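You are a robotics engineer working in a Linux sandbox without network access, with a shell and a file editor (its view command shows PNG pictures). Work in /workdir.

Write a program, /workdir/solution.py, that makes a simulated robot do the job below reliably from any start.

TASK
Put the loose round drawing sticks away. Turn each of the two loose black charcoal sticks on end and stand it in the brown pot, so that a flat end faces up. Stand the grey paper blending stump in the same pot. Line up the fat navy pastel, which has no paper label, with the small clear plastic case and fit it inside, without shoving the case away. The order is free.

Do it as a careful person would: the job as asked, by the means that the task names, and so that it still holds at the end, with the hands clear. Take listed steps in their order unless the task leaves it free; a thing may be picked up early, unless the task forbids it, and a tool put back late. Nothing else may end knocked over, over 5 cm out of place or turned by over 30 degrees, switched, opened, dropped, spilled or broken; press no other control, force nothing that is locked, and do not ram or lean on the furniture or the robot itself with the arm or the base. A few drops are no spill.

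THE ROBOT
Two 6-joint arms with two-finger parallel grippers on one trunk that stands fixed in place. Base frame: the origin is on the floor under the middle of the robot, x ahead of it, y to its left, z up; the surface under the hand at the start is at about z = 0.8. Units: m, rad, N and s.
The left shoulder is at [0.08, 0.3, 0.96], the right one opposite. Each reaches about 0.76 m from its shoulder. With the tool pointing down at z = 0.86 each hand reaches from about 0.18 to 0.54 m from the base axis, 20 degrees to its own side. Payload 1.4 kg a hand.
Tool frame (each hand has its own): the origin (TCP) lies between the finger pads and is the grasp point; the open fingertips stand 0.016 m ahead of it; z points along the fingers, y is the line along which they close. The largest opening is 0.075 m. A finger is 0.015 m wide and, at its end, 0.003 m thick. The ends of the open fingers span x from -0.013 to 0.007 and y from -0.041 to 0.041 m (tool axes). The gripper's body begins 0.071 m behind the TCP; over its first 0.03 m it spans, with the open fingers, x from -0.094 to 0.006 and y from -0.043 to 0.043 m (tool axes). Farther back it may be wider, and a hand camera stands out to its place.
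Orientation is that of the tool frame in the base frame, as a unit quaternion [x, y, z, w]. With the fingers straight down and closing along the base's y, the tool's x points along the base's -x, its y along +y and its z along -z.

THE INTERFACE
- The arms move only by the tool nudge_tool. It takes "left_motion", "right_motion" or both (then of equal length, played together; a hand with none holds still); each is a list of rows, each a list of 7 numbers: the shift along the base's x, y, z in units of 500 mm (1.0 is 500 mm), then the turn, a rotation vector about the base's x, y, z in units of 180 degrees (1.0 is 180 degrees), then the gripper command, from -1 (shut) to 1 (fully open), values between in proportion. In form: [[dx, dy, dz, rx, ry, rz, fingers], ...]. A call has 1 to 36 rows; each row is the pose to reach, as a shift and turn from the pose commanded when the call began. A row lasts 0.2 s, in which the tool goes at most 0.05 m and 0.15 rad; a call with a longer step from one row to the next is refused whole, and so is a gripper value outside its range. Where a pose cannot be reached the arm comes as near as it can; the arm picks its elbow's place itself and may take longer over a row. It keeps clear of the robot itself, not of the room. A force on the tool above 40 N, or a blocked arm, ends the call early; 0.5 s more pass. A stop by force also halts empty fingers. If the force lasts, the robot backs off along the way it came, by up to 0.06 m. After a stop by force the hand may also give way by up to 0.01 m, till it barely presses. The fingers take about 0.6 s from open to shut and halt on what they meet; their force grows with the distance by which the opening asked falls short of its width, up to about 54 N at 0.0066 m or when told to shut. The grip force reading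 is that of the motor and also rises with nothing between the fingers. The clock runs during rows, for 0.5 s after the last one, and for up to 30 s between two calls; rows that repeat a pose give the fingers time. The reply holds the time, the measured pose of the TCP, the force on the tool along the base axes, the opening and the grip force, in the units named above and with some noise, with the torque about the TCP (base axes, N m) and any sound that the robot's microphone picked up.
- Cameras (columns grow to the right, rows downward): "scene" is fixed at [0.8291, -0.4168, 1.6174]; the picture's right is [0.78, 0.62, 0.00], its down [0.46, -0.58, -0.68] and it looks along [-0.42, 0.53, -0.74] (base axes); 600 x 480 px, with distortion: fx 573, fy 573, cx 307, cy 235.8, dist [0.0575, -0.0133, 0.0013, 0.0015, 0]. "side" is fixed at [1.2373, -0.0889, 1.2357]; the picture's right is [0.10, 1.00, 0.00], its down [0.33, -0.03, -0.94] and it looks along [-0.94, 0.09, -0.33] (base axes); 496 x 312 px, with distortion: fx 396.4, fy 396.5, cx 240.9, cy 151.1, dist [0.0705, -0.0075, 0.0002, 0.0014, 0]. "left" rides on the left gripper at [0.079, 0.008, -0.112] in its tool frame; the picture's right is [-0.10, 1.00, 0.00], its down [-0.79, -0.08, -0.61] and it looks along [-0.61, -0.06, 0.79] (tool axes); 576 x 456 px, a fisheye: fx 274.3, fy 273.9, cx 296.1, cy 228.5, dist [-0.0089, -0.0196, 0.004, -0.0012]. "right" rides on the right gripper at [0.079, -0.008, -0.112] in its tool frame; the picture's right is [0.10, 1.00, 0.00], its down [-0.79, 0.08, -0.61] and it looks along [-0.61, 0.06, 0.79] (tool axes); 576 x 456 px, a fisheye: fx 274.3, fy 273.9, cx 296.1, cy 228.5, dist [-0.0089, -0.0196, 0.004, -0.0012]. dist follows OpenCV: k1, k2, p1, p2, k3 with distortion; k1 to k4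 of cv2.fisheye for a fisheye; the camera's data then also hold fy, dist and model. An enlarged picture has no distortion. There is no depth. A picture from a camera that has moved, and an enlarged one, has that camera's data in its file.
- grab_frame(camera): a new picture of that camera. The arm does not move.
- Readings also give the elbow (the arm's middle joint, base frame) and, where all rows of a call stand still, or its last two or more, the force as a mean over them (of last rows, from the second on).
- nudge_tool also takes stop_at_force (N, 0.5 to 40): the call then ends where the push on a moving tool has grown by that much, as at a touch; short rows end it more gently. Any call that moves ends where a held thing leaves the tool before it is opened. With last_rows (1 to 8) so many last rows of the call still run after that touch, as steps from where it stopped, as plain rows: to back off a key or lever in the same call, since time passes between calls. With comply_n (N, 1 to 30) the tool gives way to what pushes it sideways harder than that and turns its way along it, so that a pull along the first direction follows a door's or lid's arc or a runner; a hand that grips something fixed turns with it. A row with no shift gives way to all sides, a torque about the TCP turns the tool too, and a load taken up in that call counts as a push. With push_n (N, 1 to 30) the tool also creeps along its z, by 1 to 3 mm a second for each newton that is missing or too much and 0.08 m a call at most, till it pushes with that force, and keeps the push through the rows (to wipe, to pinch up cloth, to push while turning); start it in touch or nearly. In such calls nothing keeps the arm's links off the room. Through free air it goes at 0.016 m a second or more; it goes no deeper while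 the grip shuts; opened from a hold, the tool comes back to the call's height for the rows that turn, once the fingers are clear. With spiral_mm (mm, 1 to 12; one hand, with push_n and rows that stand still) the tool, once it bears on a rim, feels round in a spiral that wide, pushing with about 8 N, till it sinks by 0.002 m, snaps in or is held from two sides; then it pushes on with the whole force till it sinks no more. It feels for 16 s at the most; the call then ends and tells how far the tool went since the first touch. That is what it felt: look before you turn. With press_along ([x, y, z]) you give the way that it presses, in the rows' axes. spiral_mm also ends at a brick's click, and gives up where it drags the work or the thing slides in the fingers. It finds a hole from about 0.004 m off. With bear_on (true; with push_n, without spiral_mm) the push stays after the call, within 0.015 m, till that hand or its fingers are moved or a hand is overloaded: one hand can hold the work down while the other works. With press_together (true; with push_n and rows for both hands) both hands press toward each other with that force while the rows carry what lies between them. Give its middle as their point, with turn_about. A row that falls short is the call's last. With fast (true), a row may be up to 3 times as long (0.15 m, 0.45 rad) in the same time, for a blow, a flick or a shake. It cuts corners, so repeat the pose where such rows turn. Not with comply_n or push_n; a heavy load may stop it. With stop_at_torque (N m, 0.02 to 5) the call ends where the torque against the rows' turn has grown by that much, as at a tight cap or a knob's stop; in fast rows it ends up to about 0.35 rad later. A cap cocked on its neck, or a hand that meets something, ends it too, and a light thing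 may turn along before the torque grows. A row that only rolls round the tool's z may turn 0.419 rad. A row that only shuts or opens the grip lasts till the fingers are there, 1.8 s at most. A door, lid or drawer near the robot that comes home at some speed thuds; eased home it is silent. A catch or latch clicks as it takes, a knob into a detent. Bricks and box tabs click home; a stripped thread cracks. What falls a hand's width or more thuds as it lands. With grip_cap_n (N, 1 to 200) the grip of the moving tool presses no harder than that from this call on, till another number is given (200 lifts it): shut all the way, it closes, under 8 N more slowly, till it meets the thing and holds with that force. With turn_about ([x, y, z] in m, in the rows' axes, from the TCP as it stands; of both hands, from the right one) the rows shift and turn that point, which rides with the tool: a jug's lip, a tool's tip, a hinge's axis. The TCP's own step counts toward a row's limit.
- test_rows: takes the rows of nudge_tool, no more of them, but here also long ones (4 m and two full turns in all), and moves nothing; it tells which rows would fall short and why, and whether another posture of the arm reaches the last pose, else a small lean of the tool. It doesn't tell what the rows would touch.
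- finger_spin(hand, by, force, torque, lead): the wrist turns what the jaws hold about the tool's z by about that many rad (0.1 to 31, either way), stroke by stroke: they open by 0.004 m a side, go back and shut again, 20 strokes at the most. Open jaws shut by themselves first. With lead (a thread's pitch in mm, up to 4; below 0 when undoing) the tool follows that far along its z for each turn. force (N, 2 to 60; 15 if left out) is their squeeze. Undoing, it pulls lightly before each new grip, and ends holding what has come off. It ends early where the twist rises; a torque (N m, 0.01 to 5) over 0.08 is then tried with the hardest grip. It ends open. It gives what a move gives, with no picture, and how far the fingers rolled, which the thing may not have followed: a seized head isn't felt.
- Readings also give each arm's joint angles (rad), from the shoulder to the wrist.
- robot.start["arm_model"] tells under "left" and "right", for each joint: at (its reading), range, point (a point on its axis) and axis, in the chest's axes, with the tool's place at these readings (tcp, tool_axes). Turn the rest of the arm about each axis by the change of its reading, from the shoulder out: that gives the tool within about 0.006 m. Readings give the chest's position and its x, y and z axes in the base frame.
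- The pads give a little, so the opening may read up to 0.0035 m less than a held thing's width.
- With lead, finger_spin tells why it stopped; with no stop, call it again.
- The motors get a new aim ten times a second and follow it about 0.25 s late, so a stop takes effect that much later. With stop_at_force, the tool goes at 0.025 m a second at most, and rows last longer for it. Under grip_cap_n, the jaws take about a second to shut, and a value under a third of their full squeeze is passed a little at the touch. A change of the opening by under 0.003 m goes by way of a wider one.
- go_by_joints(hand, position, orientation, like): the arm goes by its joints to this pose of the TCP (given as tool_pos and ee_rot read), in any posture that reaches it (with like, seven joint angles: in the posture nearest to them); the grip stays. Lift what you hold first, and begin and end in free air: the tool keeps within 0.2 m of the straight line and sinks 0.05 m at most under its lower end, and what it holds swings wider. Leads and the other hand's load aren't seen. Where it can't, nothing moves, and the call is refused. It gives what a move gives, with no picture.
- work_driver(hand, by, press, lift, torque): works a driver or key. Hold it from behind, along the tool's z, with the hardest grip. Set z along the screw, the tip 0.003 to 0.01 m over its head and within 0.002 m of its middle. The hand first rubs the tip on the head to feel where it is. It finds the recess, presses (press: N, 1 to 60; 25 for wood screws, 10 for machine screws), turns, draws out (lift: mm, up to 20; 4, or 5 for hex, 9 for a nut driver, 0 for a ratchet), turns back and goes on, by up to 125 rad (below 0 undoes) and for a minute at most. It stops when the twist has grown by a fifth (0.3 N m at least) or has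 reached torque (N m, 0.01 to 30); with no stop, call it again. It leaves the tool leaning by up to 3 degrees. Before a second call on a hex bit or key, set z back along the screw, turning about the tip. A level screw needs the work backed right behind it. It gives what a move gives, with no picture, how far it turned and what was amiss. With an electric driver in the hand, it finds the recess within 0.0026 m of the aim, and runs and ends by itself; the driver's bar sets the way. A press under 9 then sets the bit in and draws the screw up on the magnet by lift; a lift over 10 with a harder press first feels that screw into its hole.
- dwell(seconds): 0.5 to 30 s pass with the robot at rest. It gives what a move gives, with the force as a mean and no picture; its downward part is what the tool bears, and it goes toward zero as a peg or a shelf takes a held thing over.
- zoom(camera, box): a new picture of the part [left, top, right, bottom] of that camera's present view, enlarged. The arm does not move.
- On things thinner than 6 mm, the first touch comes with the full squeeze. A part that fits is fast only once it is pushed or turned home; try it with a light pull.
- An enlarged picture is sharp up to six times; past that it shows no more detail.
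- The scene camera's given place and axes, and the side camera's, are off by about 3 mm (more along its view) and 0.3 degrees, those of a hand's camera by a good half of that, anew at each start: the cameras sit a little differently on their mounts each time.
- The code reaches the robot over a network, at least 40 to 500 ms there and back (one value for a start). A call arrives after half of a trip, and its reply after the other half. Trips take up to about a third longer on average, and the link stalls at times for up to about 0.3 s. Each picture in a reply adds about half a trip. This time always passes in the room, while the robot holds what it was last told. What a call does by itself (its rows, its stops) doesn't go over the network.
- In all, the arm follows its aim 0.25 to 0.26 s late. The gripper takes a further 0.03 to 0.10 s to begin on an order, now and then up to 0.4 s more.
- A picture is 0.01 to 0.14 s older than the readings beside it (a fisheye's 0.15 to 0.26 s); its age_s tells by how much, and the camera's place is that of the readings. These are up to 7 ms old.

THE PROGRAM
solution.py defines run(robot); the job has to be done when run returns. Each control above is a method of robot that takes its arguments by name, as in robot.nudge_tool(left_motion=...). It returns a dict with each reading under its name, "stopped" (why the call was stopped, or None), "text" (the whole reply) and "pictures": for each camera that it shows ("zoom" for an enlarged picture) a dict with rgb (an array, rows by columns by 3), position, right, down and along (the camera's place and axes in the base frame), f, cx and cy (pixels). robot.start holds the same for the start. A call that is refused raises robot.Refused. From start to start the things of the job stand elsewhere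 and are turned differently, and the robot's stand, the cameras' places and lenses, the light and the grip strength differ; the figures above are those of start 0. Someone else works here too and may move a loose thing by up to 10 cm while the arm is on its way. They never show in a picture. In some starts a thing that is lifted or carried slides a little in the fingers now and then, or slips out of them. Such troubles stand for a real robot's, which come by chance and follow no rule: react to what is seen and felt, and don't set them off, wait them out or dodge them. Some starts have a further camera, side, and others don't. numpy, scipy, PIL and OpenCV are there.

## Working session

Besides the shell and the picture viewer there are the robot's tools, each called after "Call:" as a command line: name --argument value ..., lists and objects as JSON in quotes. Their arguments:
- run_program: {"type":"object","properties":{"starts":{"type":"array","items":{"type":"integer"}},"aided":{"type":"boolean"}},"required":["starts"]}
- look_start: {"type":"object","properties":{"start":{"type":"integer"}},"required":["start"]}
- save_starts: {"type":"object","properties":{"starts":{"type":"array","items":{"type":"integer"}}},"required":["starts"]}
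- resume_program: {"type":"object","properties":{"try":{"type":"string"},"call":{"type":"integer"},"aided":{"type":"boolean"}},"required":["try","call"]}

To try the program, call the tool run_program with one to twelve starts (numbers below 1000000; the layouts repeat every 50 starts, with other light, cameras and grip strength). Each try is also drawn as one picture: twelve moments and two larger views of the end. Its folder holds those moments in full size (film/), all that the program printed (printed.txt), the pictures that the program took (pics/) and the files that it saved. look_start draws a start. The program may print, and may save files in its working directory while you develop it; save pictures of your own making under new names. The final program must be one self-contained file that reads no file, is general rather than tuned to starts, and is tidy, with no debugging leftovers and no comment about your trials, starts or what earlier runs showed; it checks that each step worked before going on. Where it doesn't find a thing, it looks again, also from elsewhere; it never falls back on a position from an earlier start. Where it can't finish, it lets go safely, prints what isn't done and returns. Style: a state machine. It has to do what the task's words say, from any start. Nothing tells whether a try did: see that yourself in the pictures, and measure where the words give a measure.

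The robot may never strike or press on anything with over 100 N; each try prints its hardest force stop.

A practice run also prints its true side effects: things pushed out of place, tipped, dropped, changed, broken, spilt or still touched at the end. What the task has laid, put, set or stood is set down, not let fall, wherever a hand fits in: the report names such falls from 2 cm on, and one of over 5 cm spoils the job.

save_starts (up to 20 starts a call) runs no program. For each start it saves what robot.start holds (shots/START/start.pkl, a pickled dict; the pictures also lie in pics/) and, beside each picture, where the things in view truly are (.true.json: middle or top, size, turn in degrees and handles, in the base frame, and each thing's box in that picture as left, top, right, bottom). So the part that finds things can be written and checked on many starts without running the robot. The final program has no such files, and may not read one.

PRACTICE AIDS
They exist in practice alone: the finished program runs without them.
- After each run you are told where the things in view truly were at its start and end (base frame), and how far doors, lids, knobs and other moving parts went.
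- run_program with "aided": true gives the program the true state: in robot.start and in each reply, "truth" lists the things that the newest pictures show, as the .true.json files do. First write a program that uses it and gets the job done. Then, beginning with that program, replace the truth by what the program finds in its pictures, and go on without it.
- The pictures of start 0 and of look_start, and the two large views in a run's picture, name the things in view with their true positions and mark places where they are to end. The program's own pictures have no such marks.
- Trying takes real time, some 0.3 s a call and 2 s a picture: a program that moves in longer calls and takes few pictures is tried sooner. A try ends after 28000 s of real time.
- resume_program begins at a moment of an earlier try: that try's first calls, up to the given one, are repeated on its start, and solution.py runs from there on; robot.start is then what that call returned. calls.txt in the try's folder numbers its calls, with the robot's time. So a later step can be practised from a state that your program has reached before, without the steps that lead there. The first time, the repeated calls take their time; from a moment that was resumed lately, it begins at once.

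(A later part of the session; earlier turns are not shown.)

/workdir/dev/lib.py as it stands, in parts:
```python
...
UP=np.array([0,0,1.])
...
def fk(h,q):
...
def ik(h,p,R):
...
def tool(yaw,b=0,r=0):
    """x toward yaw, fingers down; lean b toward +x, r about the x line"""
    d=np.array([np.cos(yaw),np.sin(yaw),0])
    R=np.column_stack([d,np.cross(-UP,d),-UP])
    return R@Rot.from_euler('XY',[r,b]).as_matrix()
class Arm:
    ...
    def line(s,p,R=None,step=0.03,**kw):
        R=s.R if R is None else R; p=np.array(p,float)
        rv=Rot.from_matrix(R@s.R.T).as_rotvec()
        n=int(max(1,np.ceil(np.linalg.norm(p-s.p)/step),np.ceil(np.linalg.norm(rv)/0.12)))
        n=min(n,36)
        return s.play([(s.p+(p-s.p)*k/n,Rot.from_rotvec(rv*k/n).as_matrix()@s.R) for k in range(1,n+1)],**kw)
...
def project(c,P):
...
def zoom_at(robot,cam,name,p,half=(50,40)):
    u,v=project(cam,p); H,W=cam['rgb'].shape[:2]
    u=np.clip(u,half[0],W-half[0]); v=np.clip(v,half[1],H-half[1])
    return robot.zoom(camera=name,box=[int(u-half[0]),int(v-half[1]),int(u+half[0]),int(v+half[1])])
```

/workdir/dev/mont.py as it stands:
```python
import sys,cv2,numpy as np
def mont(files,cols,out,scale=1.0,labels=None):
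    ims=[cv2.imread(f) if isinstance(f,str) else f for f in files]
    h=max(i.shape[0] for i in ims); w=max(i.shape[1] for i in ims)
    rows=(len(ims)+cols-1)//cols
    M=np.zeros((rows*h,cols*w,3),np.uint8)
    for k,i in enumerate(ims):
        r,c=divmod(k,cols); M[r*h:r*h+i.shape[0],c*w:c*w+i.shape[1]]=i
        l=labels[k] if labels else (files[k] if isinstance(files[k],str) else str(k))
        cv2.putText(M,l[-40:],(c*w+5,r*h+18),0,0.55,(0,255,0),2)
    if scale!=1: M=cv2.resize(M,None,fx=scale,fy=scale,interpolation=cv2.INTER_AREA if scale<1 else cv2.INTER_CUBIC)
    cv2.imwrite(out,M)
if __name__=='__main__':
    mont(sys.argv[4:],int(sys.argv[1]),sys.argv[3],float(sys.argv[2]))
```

Call:
run_program --starts '[0]' --aided true

```text
start 0: the program ran to its end; ended at 59 s after 54 calls; force stops 0; side effects: none; picture: runs/005_start0/film.png
truly, at the start (base frame, m): charcoal stick middle [0.475, 0.176, 0.805], turned 107.0 degrees; brush water pot middle [0.737, 0.094, 0.842], turned -79.0 degrees; charcoal stick middle [0.398, 0.104, 0.805], turned 85.0 degrees; paper blending stump middle [0.345, 0.214, 0.807], turned 91.0 degrees; fat pastel middle [0.473, 0.034, 0.811], turned 58.0 degrees; clear case top [0.469, -0.121, 0.804], turned -170.0 degrees; square pastel middle [0.56, -0.404, 0.815], turned -90.0 degrees; clear pastel case middle [0.469, -0.121, 0.813], turned -170.0 degrees; green working pastel middle [0.594, 0.277, 0.812], turned -7.0 degrees; blue working pastel middle [0.594, 0.349, 0.812], turned -7.0 degrees; square pastel middle [0.58, -0.404, 0.815], turned -89.0 degrees; yellow working pastel middle [0.606, 0.313, 0.812], turned -1.0 degrees; pastel dish middle [0.6, 0.33, 0.807], turned -94.0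 degrees; square pastel middle [0.56, -0.451, 0.815], turned -90.0 degrees; square pastel middle [0.6, -0.403, 0.815], turned -90.0 degrees; red working pastel middle [0.606, 0.385, 0.812], turned -1.0 degrees
truly, at the end (base frame, m): charcoal stick middle [0.475, 0.176, 0.805], turned 107.0 degrees; brush water pot middle [0.737, 0.094, 0.842], turned -79.0 degrees; charcoal stick middle [0.732, 0.095, 0.866], turned 37.0 degrees; paper blending stump middle [0.345, 0.214, 0.807], turned 91.0 degrees; fat pastel middle [0.473, 0.034, 0.811], turned 58.0 degrees; clear case top [0.469, -0.121, 0.804], turned -170.0 degrees; square pastel middle [0.56, -0.404, 0.815], turned -90.0 degrees; clear pastel case middle [0.469, -0.121, 0.813], turned -170.0 degrees; green working pastel middle [0.594, 0.277, 0.812], turned -7.0 degrees; square pastel middle [0.58, -0.404, 0.815], turned -89.0 degrees; square pastel middle [0.56, -0.451, 0.815], turned -90.0 degrees; yellow working pastel middle [0.606, 0.313, 0.812], turned -1.0 degrees; square pastel middle [0.6, -0.403, 0.815], turned -90.0 degrees; thick pastel middle [0.725, 0.32, 0.809], turned -70.0 degrees; square pastel middle [0.58, -0.45, 0.815], turned -90.0 degrees; square pastel middle [0.62, -0.403, 0.815], turned -90.0 degrees
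.728, 0.093, 0.985], 'size': [0.124, 0.01, 0.01], 'yaw': 36.0, 'tilt': 88, 'foot_top_z': [0.922, 1.047]} in tool [43.2 -3.1 16. ]
in 41.8 (array([-2.8,  0.1, 18.3]), array([-0.4, -1.2,  0. ])) [-12.6   3.7  -1.4] 0.0089 None 27.2
   truth {'name': 'charcoal stick', 'centre': [0.727, 0.093, 0.915], 'size': [0.124, 0.01, 0.01], 'yaw': 17.0, 'tilt': 87, 'foot_top_z': [0.853, 0.978]} in tool [39.9 -3.1 17.2]
in 44.8 (array([-0.7,  0.4, -4.7]), array([0.1, 0.7, 0.1])) [-15.1   3.8   0.5] 0.0089 None 27.1
   truth {'name': 'charcoal stick', 'centre': [0.728, 0.093, 0.887], 'size': [0.124, 0.01, 0.01], 'yaw': 65.0, 'tilt': 89, 'foot_top_z': [0.824, 0.949]} in tool [38.7 -3.7 17.3]
in 46.6 (array([ 1.3, -2.5,  7. ]), array([-0.3, -0.7, -0.3])) [ 6.1 -1.1  0.9] 0.0089 None 27.5
   truth {'name': 'charcoal stick', 'centre': [0.731, 0.091, 0.892], 'size': [0.124, 0.01, 0.01], 'yaw': 28.0, 'tilt': 88, 'foot_top_z': [0.829, 0.954]} in tool [39.5 -2.5 17.2]
in 48.4 (array([ 0.7, -0.1,  1.4]), array([-0.1, -0.2, -0.1])) [ 5.8 -1.8  1.1] 0.0089 None 27.8
   truth {'name': 'charcoal stick', 'centre': [0.73, 0.093, 0.88], 'size': [0.124, 0.01, 0.01], 'yaw': 38.0, 'tilt': 88, 'foot_top_z': [0.817, 0.942]} in tool [39.9 -3.1 17.4]
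in 50.2 (array([ 0.5,  0.4, -0.8]), array([-0.1, -0.2, -0.1])) [ 2.5 -1.6  2.1] 0.0089 None 28.0
   truth {'name': 'charcoal stick', 'centre': [0.73, 0.093, 0.872], 'size': [0.124, 0.01, 0.01], 'yaw': 40.0, 'tilt': 88, 'foot_top_z': [0.809, 0.934]} in tool [39.6 -3.5 17.7]
in 52.1 (array([0.2, 0.3, 0.2]), array([-0. ,  0.1, -0.1])) [ 4.2 -1.2  0.3] 0.0089 None 27.7
   truth {'name': 'charcoal stick', 'centre': [0.729, 0.093, 0.866], 'size': [0.124, 0.01, 0.01], 'yaw': 52.0, 'tilt': 89, 'foot_top_z': [0.804, 0.928]} in tool [40.6 -3.6 17.6]
in 53.9 (array([ 0.2, -2.2,  4.9]), array([-0.2, -0.2, -0.1])) [-6.1  2.5  3.1] 0.0089 None 27.6
   truth {'name': 'charcoal stick', 'centre': [0.73, 0.093, 0.866], 'size': [0.124, 0.01, 0.01], 'yaw': 40.0, 'tilt': 88, 'foot_top_z': [0.804, 0.929]} in tool [39.4 -0.9 17.1]
open 56.0 (array([0.2, 0.2, 1.9]), array([ 0. , -0.1,  0.2])) [-1.   0.2  2.1] 0.03 None 0.0
   truth {'name': 'charcoal stick', 'centre': [0.732, 0.094, 0.866], 'size': [0.124, 0.01, 0.01], 'yaw': 50.0, 'tilt': 90, 'foot_top_z': [0.804, 0.928]} in tool [35.8 -1.7 18.4]
   truth {'name': 'charcoal stick', 'centre': [0.732, 0.095, 0.866], 'size': [0.124, 0.01, 0.01], 'yaw': 37.0, 'tilt': 90, 'foot_top_z': [0.804, 0.928]} in tool [20.7 -1.3 73.3]
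```

```bash
cd /workdir; sed "s/'name': 'charcoal stick', //; s/'size': \[[^]]*\], //; s/array//g" runs/005_start0/printed.txt | head -60; ls runs/005_start0/pics/*.png | xargs -n1 basename | tr '\n' ' '
```

```text
[-0.8   1.01  1.08  1.28  0.26  0.83] 0.04517939297556839
[-0.16  0.53  1.94  0.65 -0.35 -1.64] 0.17546169355131996
hover 3.6 (([-0.8, -1.3,  2.5]), ([-0.6,  0. ,  0.5])) [-7.   6.8 -0.7] 0.0334 None 0.2
corr 4.7 (([ 0.6, -0.9,  1.2]), ([-0.2, -0. , -0. ])) [-1.7  1.4  0.3] 0.0334 None 0.0
corr 5.9 (([ 1. , -0.6,  1.5]), ([-0. , -0.3, -0.2])) [-0.9  0.1  0.3] 0.0334 None 0.0
corr 7.0 (([ 0.8,  1.9, -0.9]), ([ 0.3, -0. , -0. ])) [ 3.  -3.5  1.5] 0.0334 None 0.1
low 10.4 (([ 0.2, -0.3,  1.8]), ([ 0.2, -0.1, -0.1])) [1.5 0.1 2.2] 0.0334 None 0.0
step 12.2 (([ 0.4, -0.9,  1.5]), ([ 0.2, -0.1, -0.1])) [0.2 0.2 1.7] 0.0334 None 0.1
      z 0.8285 [0.04, 0.03, 0.02]
step 13.5 (([ 0.7, -0.9,  1.1]), ([ 0.2, -0.1, -0.1])) [ 3.9 -4.7  1.7] 0.0334 None 0.1
      z 0.8251 [0.01, 0.05, 0.02]
step 14.6 (([ 0.5, -0.8,  2.7]), ([ 0.2, -0.1, -0.1])) [-1.4  2.2  3.5] 0.0334 None 0.1
      z 0.8237 [-0.13, 0.04, 0.04]
step 15.8 (([ 0.5, -0.8,  5.7]), ([ 0.2, -0.1, -0.1])) [-0.7  1.2  3.1] 0.0334 None 0.0
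      z 0.8237 [-0.05, 0.08, 0.03]
step 17.0 (([ 1. , -1. ,  8.6]), ([ 0.2, -0.2, -0.2])) [ 5.1 -4.6  4.4] 0.0334 None 0.0
      z 0.8236 [-0.09, 0.12, 0.05]
step 18.2 (([ 1. , -1.1, 11.3]), ([ 0.2, -0.2, -0.2])) [ 2.1 -2.2  5.3] 0.0334 None 0.0
      z 0.8233 [-0.11, 0.14, 0.04]
step 19.3 (([ 1.1, -1.1, 14.2]), ([ 0.2, -0.4, -0.3])) [ 1.1 -2.2  6.2] 0.0334 None 0.3
      z 0.8232 [-0.07, 0.16, 0.05]
step 20.4 (([ 1. , -1.6, 17.2]), ([ 0.4, -0.6, -0.4])) [ 4.2 -4.2  6.5] 0.0334 None 0.1
      z 0.8232 [-0.1, 0.18, 0.03]
up 22.2 (([ 1.3, -0.4, 17.2]), ([ 0.6, -0.6, -0.4])) [-0.9  0.9  4.5] 0.0334 None 0.0
shut 25.6 (([-4.5,  0.8, 16.6]), ([ 0.8,  0.6, -0.2])) [ 1.5 -3.4  5.7] 0.0091 None 27.6
time: 25.6
left_tool_pos: [0.3898, 0.062, 0.8226]
left_ee_rot: [0.727, 0.662, 0.129, -0.125]
left_ft_force: [1.5, -3.4, 5.7]
left_mean force: [0.04, -1.8, 5.19]
left_torque: [-0.1, 0.06, 0.06]
left_finger_gap: 0.0091
left_grasp_force: 27.6
left_joint angles: [0.808, 1.002, 0.0, 1.082, 1.309, 1.834, -0.822]
left_elbow: [0.227, 0.1251, 1.102]
right_tool_pos: [0.3981, -0.3001, 0.8855]
right_ee_rot: [-0.004, 1.0, -0.003, 0.003]
right_ft_force: [0.9, 0.6, 0.3]
right_mean force: [-0.14, 0.02, 0.05]
right_torque: [0.02, -0.01, 0.01]
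right_finger_gap: 0.0749
right_grasp_force: 0.0
right_joint angles: [0.002, 0.464, 0.0, 1.627, 1.044, 1.576, -0.005]
right_elbow: [0.198, -0.3, 1.1963]
left joints allow a turn about the tool's z of: [1.222, -2.967]
chest position: [-0.0001, 0.0002, 0.9599]
chest axes: [[1.0, 0.0, 0.0001], [0.0, 1.0, 0.0], [-0.0001, 0.0, 1.0]]
   truth {'centre': [0.389, 0.108, 0.805], 'yaw': 84.0, 'tilt': 155, 'foot_top_z': [0.799, 0.812]} in tool [36.5 -4.8 32.7]
lift 28.6 (([  0.7,   0. , -28.1]), ([ 0.3,  0.2, -0.3])) [ 0.4  0.3 -2. ] 0.0089 None 27.4
   truth {'centre': [0.391, 0.107, 0.876], 'yaw': 83.0, 'tilt': 154, 'foot_top_z': [0.868, 0.883]} in tool [35.7 -3.6 32.9]
(([-2.95382059e-01,  9.77717649e-01,  6.50137893e-01,  2.92006635e-01,
       -2.24071611e-16,  6.84525190e-17]), np.float64(0.010789251711392667)) [[-0.32720759  0.29110538  0.89899547]
 [ 0.0995639   0.95669099 -0.27354958]
 [-0.93969262  0.         -0.34202014]]
over 34.6 (([ 1.1,  0.7, -3.6]), ([0. , 0.5, 0.3])) [14.3 -5.1  2.5] 0.0089 None 27.2
   truth {'centre': [0.727, 0.094, 0.979], 'yaw': 69.0, 'tilt': 89, 'foot_top_z': [0.917, 1.041]} in tool [44.6 -3.8 16.2]
corr 36.4 (([ 0.9,  0.3, -2.1]), ([0.1, 0.2, 0.4])) [ 6.9 -2.3 -0.1] 0.0089 None 27.8
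   truth {'centre': [0.728, 0.094, 0.982], 'yaw': 54.0, 'tilt': 89, 'foot_top_z': [0.92, 1.045]} in tool [42.8 -3.2 16.5]
corr 38.1 (([ 0.9, -0.7,  1.1]), ([-0.3, -0.5, -0. ])) [11.6 -4.2  1.3] 0.0089 None 27.4
   truth {'centre': [0.728, 0.093, 0.985], 'yaw': 36.0, 'tilt': 88, 'foot_top_z': [0.922, 1.047]} in tool [43.2 -3.1 16. ]
000_left.png 000_right.png 000_scene.png 000_side.png 006_left.png 007_zoom.png 008_zoom.png 010_left.png 021_zoom.png 023_left.png 026_left.png 027_scene.png 029_scene.png 030_left.png 033_scene.png 035_scene.png 037_scene.png 038_left.png 039_side.png 041_scene.png 042_left.png 043_side.png 045_scene.png 047_scene.png 049_scene.png 051_scene.png 053_scene.png 055_scene.png 057_scene.png 059_scene.png 
```

```bash
cd /workdir; python3 dev/mont.py 3 0.9 dev/m1.png runs/005_start0/pics/{006_left,007_zoom,008_zoom,010_left,021_zoom,026_left,038_left,039_side,042_left,043_side,037_scene,059_scene}.png
```

```text
(no output)
```

View /workdir/dev/m1.png

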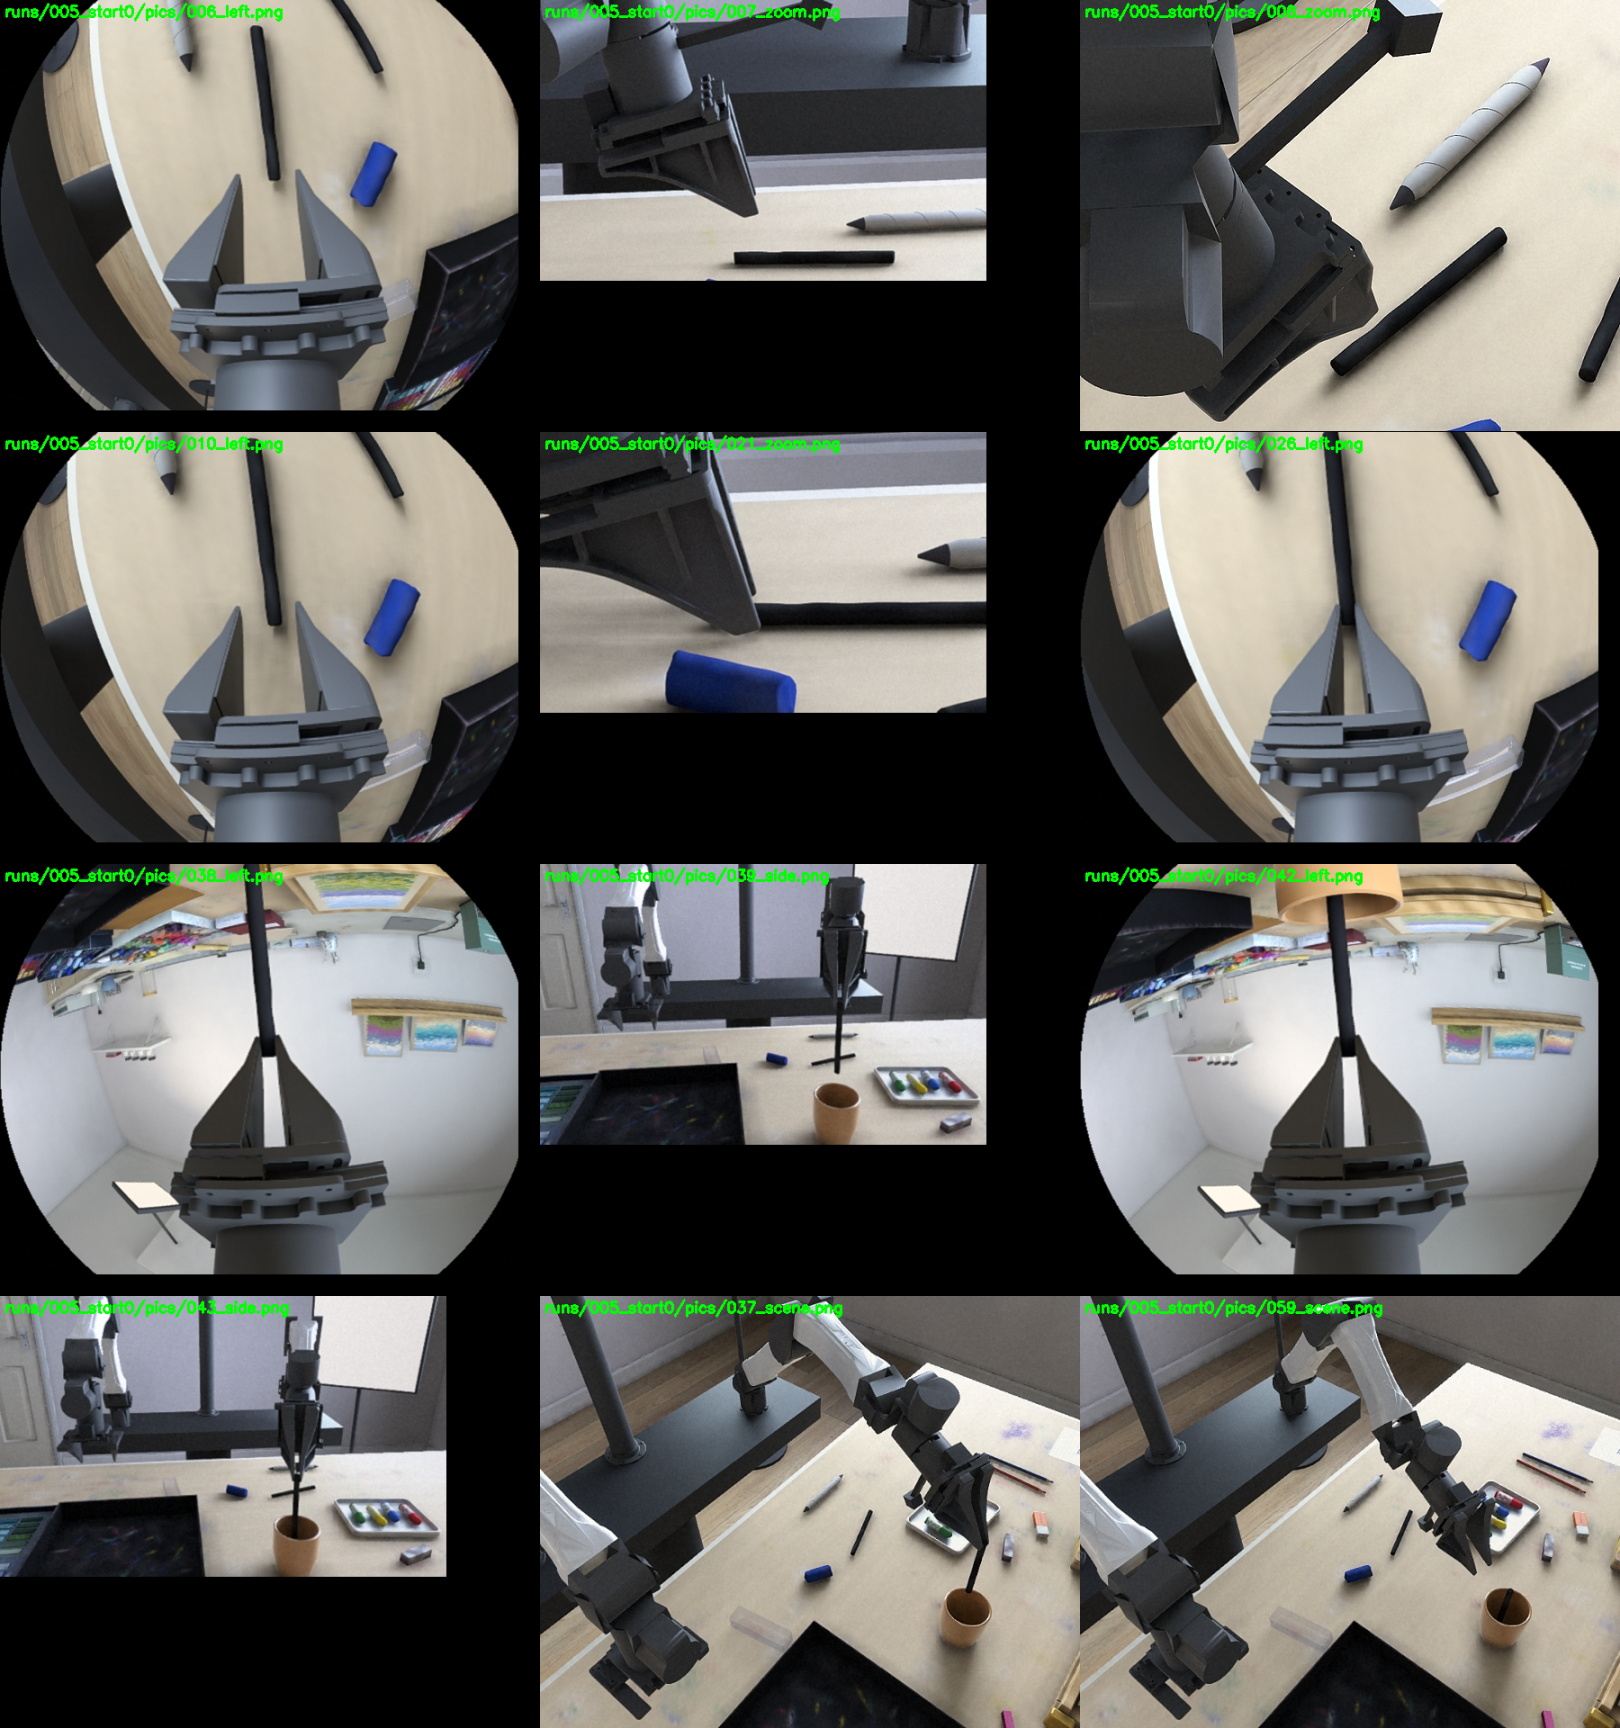

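```bash
cd /workdir; cat >> dev/lib.py <<'E'
def load(path):
    import json
    c=json.load(open(path[:-4]+'.json'))
    for k in ('position','right','down','along','dist'):
        if k in c: c[k]=np.array(c[k])
    c['rgb']=cv2.imread(path)[...,::-1].copy()
    return c
E
cat > dev/t2.py <<'E'
import sys; sys.path.insert(0,'dev')
from lib import *
out=[]
for f,z in (('007_zoom',0.818+0.05-0.0009),('021_zoom',0.8232)):
    c=load(f'runs/005_start0/pics/{f}.png')
    y=np.radians(85); R=tool(y,np.radians(20)); p=np.array([0.398,0.104,0])-0.043*np.array([np.cos(y),np.sin(y),0])+np.array([0.001,0,z])
    xs=np.arange(-0.13,0.11,0.00025); zs=np.arange(-0.15,0.04,0.00025)
    X,Z=np.meshgrid(xs,zs)
    sgn=1 if R[0,1]>0 else -1
    P=p+np.stack([X,0*X+sgn*0.019,Z],-1)@R.T
    uv=project(c,P).astype(np.float32)
    im=cv2.remap(c['rgb'],uv[...,0],uv[...,1],cv2.INTER_LINEAR)[...,::-1].copy()
    im=(255*(im/255.)**0.6).astype(np.uint8)
    for x in np.arange(-0.12,0.11,0.01): u=int((x+0.13)/0.00025); cv2.line(im,(u,0),(u,im.shape[0]),(0,0,255) if abs(x)<1e-6 else (0,200,0),1)
    for x in np.arange(-0.15,0.04,0.01): u=int((x+0.15)/0.00025); cv2.line(im,(0,u),(im.shape[1],u),(0,0,255) if abs(x)<1e-6 else (0,200,0),1)
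    out.append(im)
cv2.imwrite('dev/m1.png',np.hstack([out[0],out[1][:,100:700]]))
E
python3 dev/t2.py
```

```text
(no output)
```

View /workdir/dev/m1.png

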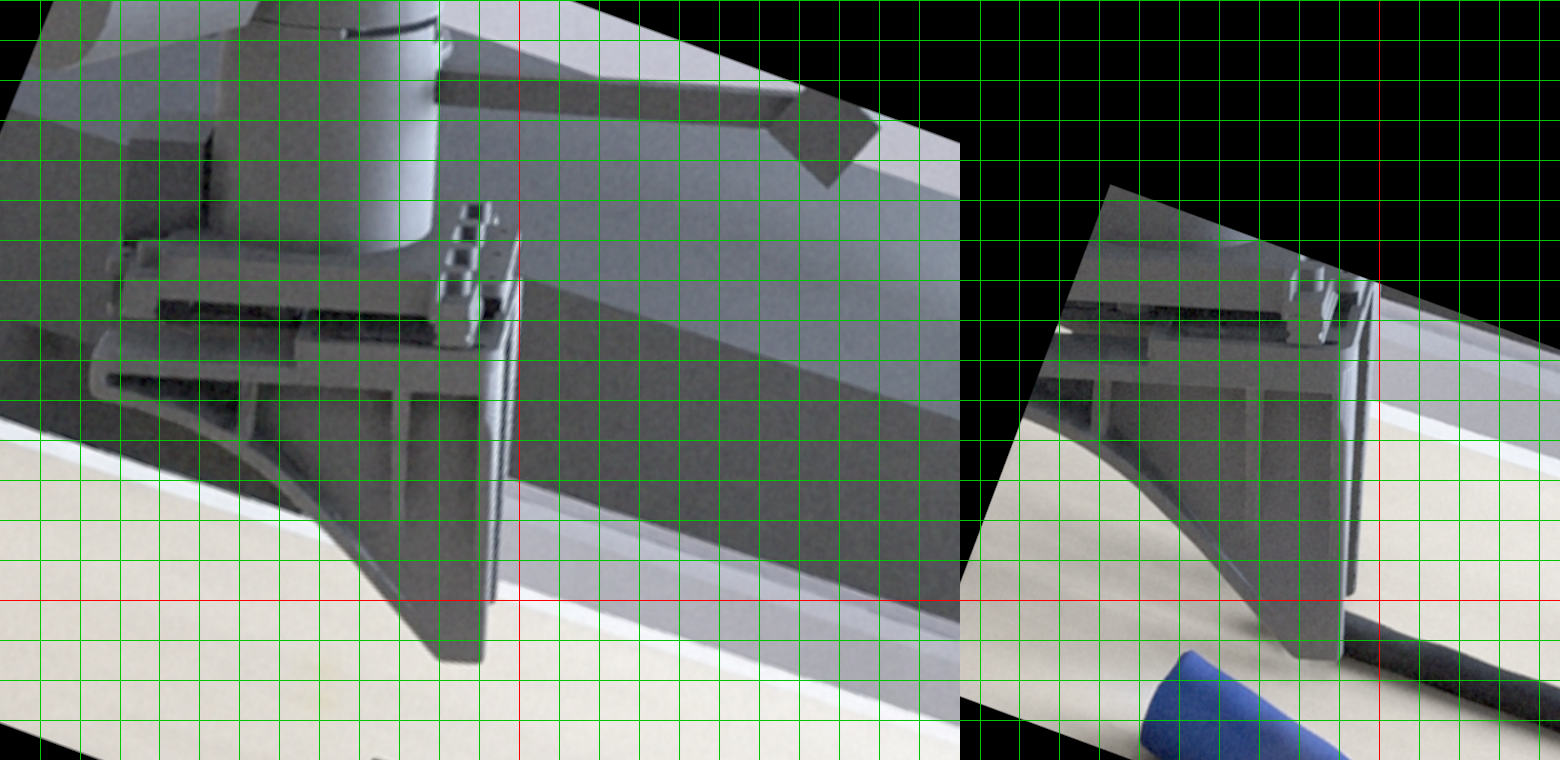

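```bash
cd /workdir; cat >> dev/lib.py <<'E'
class Arm:
    def __init__(s,robot,h):
        s.robot=robot; s.h=h; s.grip=1; s.take(robot.start); s.ap,s.aR=s.p,s.R
    def take(s,r):
        s.r=r
        s.p=np.array(r[s.h+'_tool_pos']); s.R=Rot.from_quat(r[s.h+'_ee_rot']).as_matrix(); s.gap=r[s.h+'_finger_gap']; s.f=np.array(r[s.h+'_ft_force'])
        return r
    def play(s,poses,hold=1,**kw):
        poses=poses+[poses[-1]]*hold
        rows=[list((p-s.ap)/0.5)+list(Rot.from_matrix(R@s.aR.T).as_rotvec()/np.pi)+[s.grip] for p,R in poses]
        r=s.take(s.robot.nudge_tool(**{s.h+'_motion':[[float(x) for x in r] for r in rows]},**kw))
        s.ap,s.aR=(s.p,s.R) if r['stopped'] else poses[-1]
        if r['stopped']: print('STOP',r['stopped'])
        return r
    def line(s,p,R=None,step=0.02,hold=1,**kw):
        R=s.aR if R is None else R; p=np.array(p,float)
        rv=Rot.from_matrix(R@s.aR.T).as_rotvec()
        n=int(max(1,np.ceil(np.linalg.norm(p-s.ap)/step),np.ceil(np.linalg.norm(rv)/0.12)))
        n=min(n,34)
        return s.play([(s.ap+(p-s.ap)*k/n,Rot.from_rotvec(rv*k/n).as_matrix()@s.aR) for k in range(1,n+1)],hold,**kw)
    def swing(s,p,R):
        p=np.array(p,float)
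        q0,_=ik(s.h,s.ap,s.aR); q1,sp=ik(s.h,p,R)
        for n in range(2,35):
            P=[fk(s.h,q0+(q1-q0)*k/n) for k in range(n+1)]
            if max(max(np.linalg.norm(a[0]-b[0])/0.035,Rot.from_matrix(a[1]@b[1].T).magnitude()/0.13) for a,b in zip(P,P[1:]))<1: break
        return s.play(P[1:],2)
    def settle(s,p,R,tol=0.001,n=3):
        for k in range(n):
            if np.linalg.norm(p-s.p)<tol: break
            s.line(s.ap+p-s.p,R@s.R.T@s.aR)
    def fingers(s,gap,**kw):
        s.grip=float(np.clip(gap/0.0375-1,-1,1)); return s.play([(s.ap,s.aR)],0,**kw)
    def err(s,p=None,R=None):
        if p is None: p,R=s.ap,s.aR
        return ' '.join('%.1f'%x for x in (s.p-p)*1000)+' | '+' '.join('%.1f'%x for x in np.degrees(Rot.from_matrix(s.R@R.T).as_rotvec()))
E
cat > solution.py <<'E'
import sys; sys.path.insert(0,'/workdir/dev')
from lib import *
def find(r,name): return [t for t in r['truth'] if t['name']==name]
def run(robot):
    s=robot.start; P=s['pictures']
    A=Arm(robot,'right')
    def truth(cam='right'):
        r=robot.grab_frame(camera=cam); o=[]
        for n in ('fat pastel','clear pastel case'):
            t=find(r,n)
            if t: t=t[0]; print('    ',n[:5],t['centre'],t['yaw'],t['tilt'],'in tool',((np.array(t['centre'])-A.p)@A.R*1000).round(1))
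            o.append(t)
        return o
    def show(tag): print(tag,A.r['time'],A.p,A.err(),A.f,A.gap,A.r.get('right_grasp_force'))
    def best(c,yaw,b):
        o=[]
        for y in (yaw+np.pi/2,yaw-np.pi/2):
            R=tool(y,np.radians(b)); q,sp=ik('right',c,R); o.append((abs(q[5])+100*max(0,0.005-sp),y,R))
        return min(o,key=lambda x:x[0])
    pa=find(s,'fat pastel')[0]; ca=find(s,'clear pastel case')[0]
    c=np.array(pa['centre']); _,y,R=best(c+UP*0.04,np.radians(pa['yaw']),5)
    G=np.array([-0.004,0,0.012])
    g=c-R@G
    A.swing(g+UP*0.04,R); show('hover'); A.settle(g+UP*0.04,R); show('hover'); truth()
    A.line(A.ap-UP*0.04); show('down'); truth()
    A.line(A.ap-UP*0.02,step=0.01); show('touch'); z=A.p[2]; truth()
    A.line(A.ap+UP*0.02); show('up'); g[2]=z+0.007; A.settle(g,R); show('set')
    truth()
    A.fingers(0,grip_cap_n=20); show('shut'); truth()
    A.line(A.ap+UP*0.05); show('lift'); pa,_=truth()
    inh=(np.array(pa['centre'])-A.p)@A.R
    c=np.array(ca['centre']); _,y,R=best(c+UP*0.04,np.radians(ca['yaw']),10)
    g=np.array([c[0],c[1],0.852])-R@inh
    A.swing(g+UP*0.01,R); show('over'); A.settle(g,R); show('over')
    for k in range(2):
        pa,ca=truth()
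        dy=np.radians((ca['yaw']-pa['yaw']+90)%180-90); d=np.array(ca['centre'])-pa['centre']; d[2]=0
        d+=0.003*np.array([np.cos(y),np.sin(y),0])
        g=A.p+d; R=Rot.from_rotvec(UP*dy).as_matrix()@A.R
        A.settle(g,R); show('align')
    truth(); robot.zoom(camera='right',box=[146,68,446,288])
    for k in range(6):
        A.line(A.ap-UP*0.008,step=0.004); show('in'); truth()
    zoom_at(robot,P['side'],'side',A.p,(41,26))
    A.fingers(A.gap+0.010); show('open'); truth()
    A.line(A.ap+UP*0.06,step=0.01); show('out'); truth()
    A.swing([0.35,-0.35,0.92],tool(np.pi))
    zoom_at(robot,P['scene'],'scene',c)
E
```

```text
(no output)
```

Call:
run_program --starts '[0]' --aided true

```text
start 0: the program ran to its end; ended at 68 s after 48 calls; force stops 0; side effects: none; picture: runs/006_start0/film.png
truly, at the start (base frame, m): charcoal stick middle [0.475, 0.176, 0.805], turned 107.0 degrees; brush water pot middle [0.737, 0.094, 0.842], turned -79.0 degrees; charcoal stick middle [0.398, 0.104, 0.805], turned 85.0 degrees; paper blending stump middle [0.345, 0.214, 0.807], turned 91.0 degrees; fat pastel middle [0.473, 0.034, 0.811], turned 58.0 degrees; clear case top [0.469, -0.121, 0.804], turned -170.0 degrees; square pastel middle [0.56, -0.404, 0.815], turned -90.0 degrees; clear pastel case middle [0.469, -0.121, 0.813], turned -170.0 degrees; green working pastel middle [0.594, 0.277, 0.812], turned -7.0 degrees; blue working pastel middle [0.594, 0.349, 0.812], turned -7.0 degrees; square pastel middle [0.58, -0.404, 0.815], turned -89.0 degrees; yellow working pastel middle [0.606, 0.313, 0.812], turned -1.0 degrees; pastel dish middle [0.6, 0.33, 0.807], turned -94.0 degrees; square pastel middle [0.56, -0.451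, 0.815], turned -90.0 degrees; square pastel middle [0.6, -0.403, 0.815], turned -90.0 degrees; red working pastel middle [0.606, 0.385, 0.812], turned -1.0 degrees
truly, at the end (base frame, m): charcoal stick middle [0.475, 0.176, 0.805], turned 107.0 degrees; brush water pot middle [0.737, 0.094, 0.842], turned -79.0 degrees; charcoal stick middle [0.398, 0.104, 0.805], turned 85.0 degrees; paper blending stump middle [0.345, 0.214, 0.807], turned 91.0 degrees; fat pastel middle [0.473, -0.12, 0.815], turned 11.0 degrees; clear case top [0.468, -0.122, 0.804], turned -169.0 degrees; green working pastel middle [0.594, 0.277, 0.812], turned -7.0 degrees; blue working pastel middle [0.594, 0.349, 0.812], turned -7.0 degrees; yellow working pastel middle [0.606, 0.313, 0.812], turned -1.0 degrees; pastel dish middle [0.6, 0.33, 0.807], turned -94.0 degrees; red working pastel middle [0.606, 0.385, 0.812], turned -1.0 degrees; square pastel middle [0.56, -0.404, 0.815], turned -90.0 degrees; square pastel middle [0.56, -0.451, 0.815], turned -90.0 degrees; square pastel middle [0.58, -0.404, 0.815], turned -89.0 degrees; square pastel middle [0.58, -0.45, 0.815], turned -90.0 degrees; square pastel middle [0.6, -0.403, 0.815], turned -90.0 degrees
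-0.1231  0.8607] -1.7 0.8 -6.3 | -0.1 0.9 0.2 [ 4.1  3.1 -1.1] 0.0509 15.9
     fat p [0.472, -0.119, 0.854] 10.0 9 in tool [-5.1 -1.   5.9]
     clear [0.469, -0.121, 0.813] -170.0 0 in tool [-10.8   2.2  46.5]
align 36.6 [ 0.4692 -0.1284  0.8606] -2.4 1.0 -7.3 | -0.1 0.9 -0.1 [ 4.7  2.9 -0.8] 0.0509 15.8
     fat p [0.47, -0.125, 0.854] 10.0 9 in tool [-4.3 -1.4  5.9]
     clear [0.469, -0.121, 0.813] -170.0 0 in tool [-15.5  -1.2  45.6]
align 42.0 [ 0.4697 -0.1264  0.8607] -1.8 -0.2 -5.3 | -0.1 0.8 0.1 [-2.  -1.3 -1.2] 0.0509 16.4
     fat p [0.471, -0.124, 0.854] 10.0 9 in tool [-3.3 -1.7  6.2]
     clear [0.469, -0.121, 0.813] -170.0 0 in tool [-13.5  -0.1  46.1]
in 45.1 [ 0.4712 -0.1259  0.857 ] -0.3 0.3 -1.0 | 0.2 0.4 0.1 [1.7 2.3 0. ] 0.0509 16.2
     fat p [0.471, -0.124, 0.85] 10.0 9 in tool [-3.1 -0.1  6.6]
     clear [0.469, -0.121, 0.813] -170.0 0 in tool [-12.5   1.8  42.5]
in 47.4 [ 0.4708 -0.1259  0.8499] -0.7 0.3 -0.1 | 0.3 0.2 0.1 [-2.1 -0.9  0. ] 0.0509 16.3
     fat p [0.472, -0.123, 0.843] 10.0 9 in tool [-3.8 -1.6  6.4]
     clear [0.469, -0.121, 0.813] -170.0 0 in tool [-11.2   1.5  35.5]
in 49.9 [ 0.472  -0.1254  0.8454] 0.5 0.8 3.4 | 0.5 -0.3 0.2 [0.5 1.5 0.6] 0.0509 16.2
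     fat p [0.473, -0.123, 0.839] 10.0 9 in tool [-3.2 -1.3  6. ]
     clear [0.469, -0.121, 0.813] -170.0 0 in tool [-10.1   3.   31.1]
in 52.3 [ 0.4722 -0.1256  0.8418] 0.7 0.6 7.8 | 0.6 -0.4 0.0 [-2.1 -1.8  2. ] 0.0509 16.2
     fat p [0.473, -0.123, 0.836] 10.0 9 in tool [-3.3 -1.1  5.4]
     clear [0.469, -0.121, 0.813] -170.0 0 in tool [-9.7  3.1 27.5]
in 54.6 [ 0.473  -0.1299  0.841 ] 1.5 -3.7 15.0 | -0.8 -1.0 0.1 [-3.1 -2.7  4.7] 0.0509 15.9
     fat p [0.474, -0.128, 0.836] 11.0 11 in tool [-2.6 -1.2  4.6]
     clear [0.47, -0.124, 0.816] -170.0 11 in tool [-10.9   2.7  23.3]
in 57.0 [ 0.4735 -0.1327  0.8395] 2.0 -6.5 21.5 | -1.8 -1.2 0.1 [1.3 0.8 7. ] 0.0509 16.1
     fat p [0.475, -0.131, 0.835] 11.0 12 in tool [-2.3 -1.6  4.2]
     clear [0.47, -0.126, 0.818] -170.0 20 in tool [-11.5   3.   19.5]
open 59.7 [ 0.4775 -0.1315  0.8403] 6.0 -5.3 22.3 | -1.7 -2.2 0.4 [ 0.1 -0.6  7. ] 0.061 0.1
     fat p [0.475, -0.128, 0.819] 10.0 26 in tool [-8.2  2.9 19.9]
     clear [0.469, -0.127, 0.818] -170.0 20 in tool [-10.4   8.6  20.2]
out 62.7 [ 0.4704 -0.13    0.8693] -1.1 -3.8 -8.7 | -1.2 0.8 0.1 [-0.3 -0.3 -2.4] 0.061 0.0
     fat p [0.473, -0.12, 0.815] 11.0 63 in tool [-19.6  -4.4  51.5]
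     clear [0.468, -0.122, 0.813] -169.0 0 in tool [-18.9   0.9  53.7]
```

```bash
cd /workdir; head -24 runs/006_start0/printed.txt; ls runs/006_start0/pics/*.png | xargs -n1 basename | tr '\n' ' '; cd runs/006_start0/pics; F=($(ls *.png | tail -n +5)); cd /workdir; python3 dev/mont.py 3 0.85 dev/m1.png $(for i in 0 4 5 10 14 16 17 18 20; do echo runs/006_start0/pics/${F[$i]}; done)
```

```text
hover 5.2 [0.4752 0.0335 0.8685] -0.3 1.1 5.2 | 0.6 -0.1 -0.3 [-6.4 -6.  -0.7] 0.0749 0.0
hover 9.3 [0.4735 0.0296 0.8541] -0.9 -2.3 -3.2 | -0.4 0.5 -0.6 [ 6.   5.8 -0.3] 0.0749 0.0
     fat p [0.473, 0.034, 0.811] 58.0 0 in tool [-6.3 -4.3 42.6]
     clear [0.469, -0.121, 0.813] -170.0 0 in tool [ 72.2 129.2  49.8]
down 11.7 [0.4724 0.0293 0.8205] -2.0 -2.6 3.2 | -0.7 0.5 -0.4 [5.8 4.7 2.4] 0.0749 0.1
     fat p [0.473, 0.034, 0.811] 58.0 0 in tool [-2.8 -4.5  9.2]
     clear [0.469, -0.121, 0.813] -170.0 0 in tool [ 75.3 129.2  17. ]
touch 14.1 [0.4733 0.0284 0.8191] -1.1 -3.5 21.8 | -0.9 -0.4 -0.3 [5.9 5.7 8.2] 0.0746 0.0
     fat p [0.473, 0.034, 0.811] 58.0 0 in tool [-4.  -4.8  7.6]
     clear [0.469, -0.121, 0.813] -170.0 0 in tool [ 73.8 129.1  16.1]
up 16.3 [0.4741 0.0305 0.8229] -0.3 -1.4 5.6 | -0.2 -0.5 -0.4 [-7.1 -5.9 -0.3] 0.0749 0.1
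set 20.3 [0.4727 0.0297 0.8211] -1.5 -1.4 -1.3 | -0.2 0.1 -0.3 [-4.5 -1.1 -0.6] 0.0749 0.1
     fat p [0.473, 0.034, 0.811] 58.0 0 in tool [-2.8 -3.9  9.9]
     clear [0.469, -0.121, 0.813] -170.0 0 in tool [ 76.  129.5  15.7]
shut 24.6 [0.4739 0.0307 0.8204] -0.3 -0.4 -2.0 | -0.2 -0.1 -0.1 [ 6.7  5.8 -0.2] 0.0509 15.9
     fat p [0.47, 0.031, 0.812] 58.0 4 in tool [-4.1  1.7  8.1]
     clear [0.469, -0.121, 0.813] -170.0 0 in tool [ 75.2 131.2  15.1]
lift 27.3 [0.473  0.0304 0.8661] -1.2 -0.7 -6.3 | -0.1 0.2 0.1 [ 4.6  6.1 -1.5] 0.0509 16.7
     fat p [0.469, 0.03, 0.857] 58.0 3 in tool [-3.9  2.3  8.9]
     clear [0.469, -0.121, 0.813] -170.0 0 in tool [ 72.  130.2  60.2]
over 31.4 [ 0.47   -0.1217  0.8658] -1.7 1.1 -5.6 | -0.1 0.8 0.3 [ 9.1  6.2 -0.9] 0.0509 15.7
over 32.7 [ 0.4717 -0.1231  0.8607] -1.7 0.8 -6.3 | -0.1 0.9 0.2 [ 4.1  3.1 -1.1] 0.0509 15.9
     fat p [0.472, -0.119, 0.854] 10.0 9 in tool [-5.1 -1.   5.9]
     clear [0.469, -0.121, 0.813] -170.0 0 in tool [-10.8   2.2  46.5]
000_left.png 000_right.png 000_scene.png 000_side.png 006_right.png 009_right.png 011_right.png 017_right.png 020_right.png 022_right.png 026_right.png 030_right.png 035_right.png 036_zoom.png 038_right.png 041_right.png 043_right.png 045_right.png 048_right.png 050_right.png 051_zoom.png 054_right.png 056_right.png 059_zoom.png Traceback (most recent call last):
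  File "/workdir/dev/mont.py", line 14, in <module>
    mont(sys.argv[4:],int(sys.argv[1]),sys.argv[3],float(sys.argv[2]))
    ~~~~^^^^^^^^^^^^^^^^^^^^^^^^^^^^^^^^^^^^^^^^^^^^^^^^^^^^^^^^^^^^^^
  File "/workdir/dev/mont.py", line 4, in mont
    h=max(i.shape[0] for i in ims); w=max(i.shape[1] for i in ims)
  File "/workdir/dev/mont.py", line 4, in <genexpr>
    h=max(i.shape[0] for i in ims); w=max(i.shape[1] for i in ims)
          ^^^^^^^
AttributeError: 'NoneType' object has no attribute 'shape'
```

View /workdir/dev/m1.png

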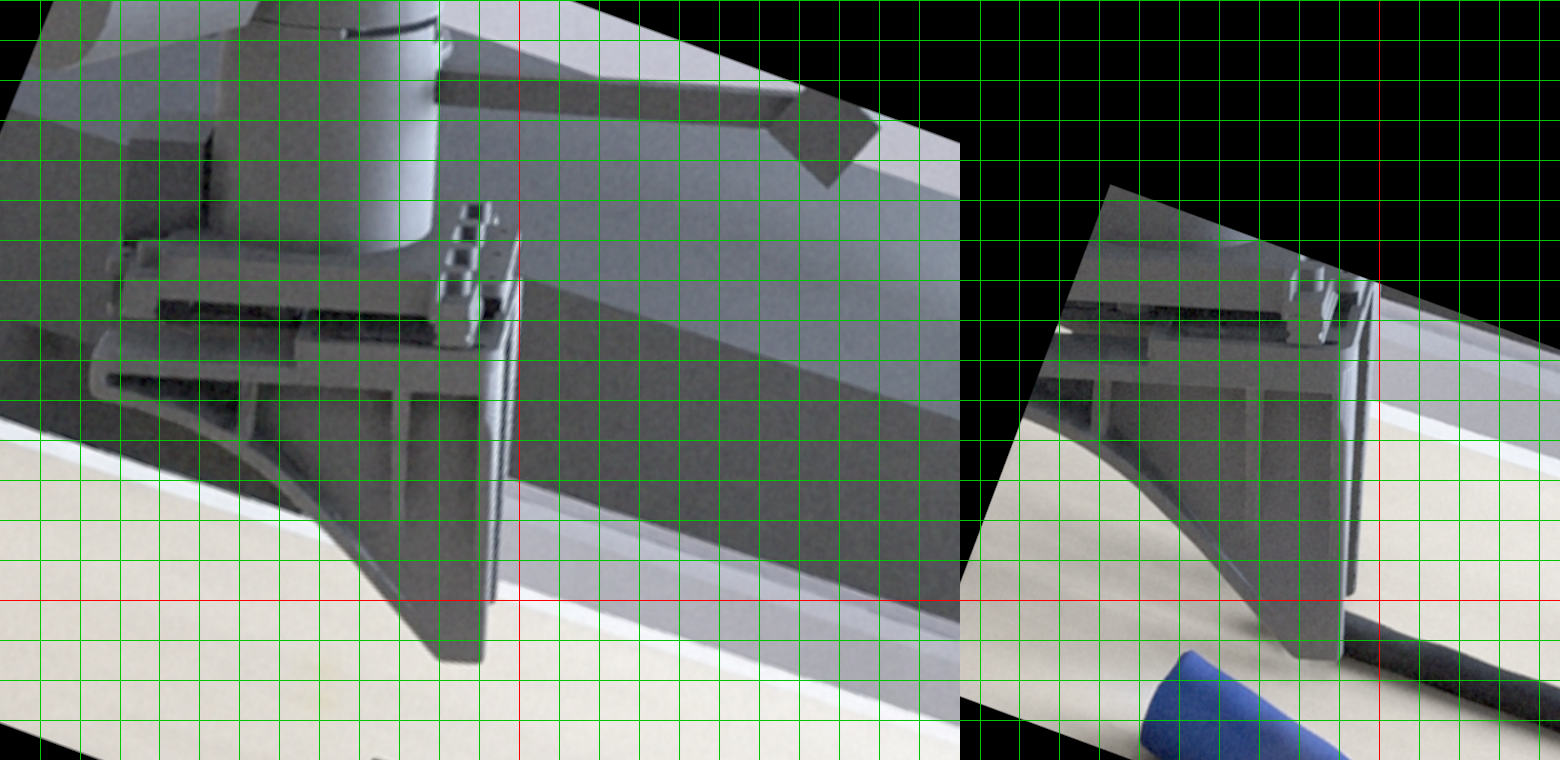

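```bash
cd /workdir; python3 dev/mont.py 3 0.8 dev/m1.png runs/006_start0/pics/{006_right,020_right,035_right,036_zoom,051_zoom,059_zoom}.png
```

```text
(no output)
```

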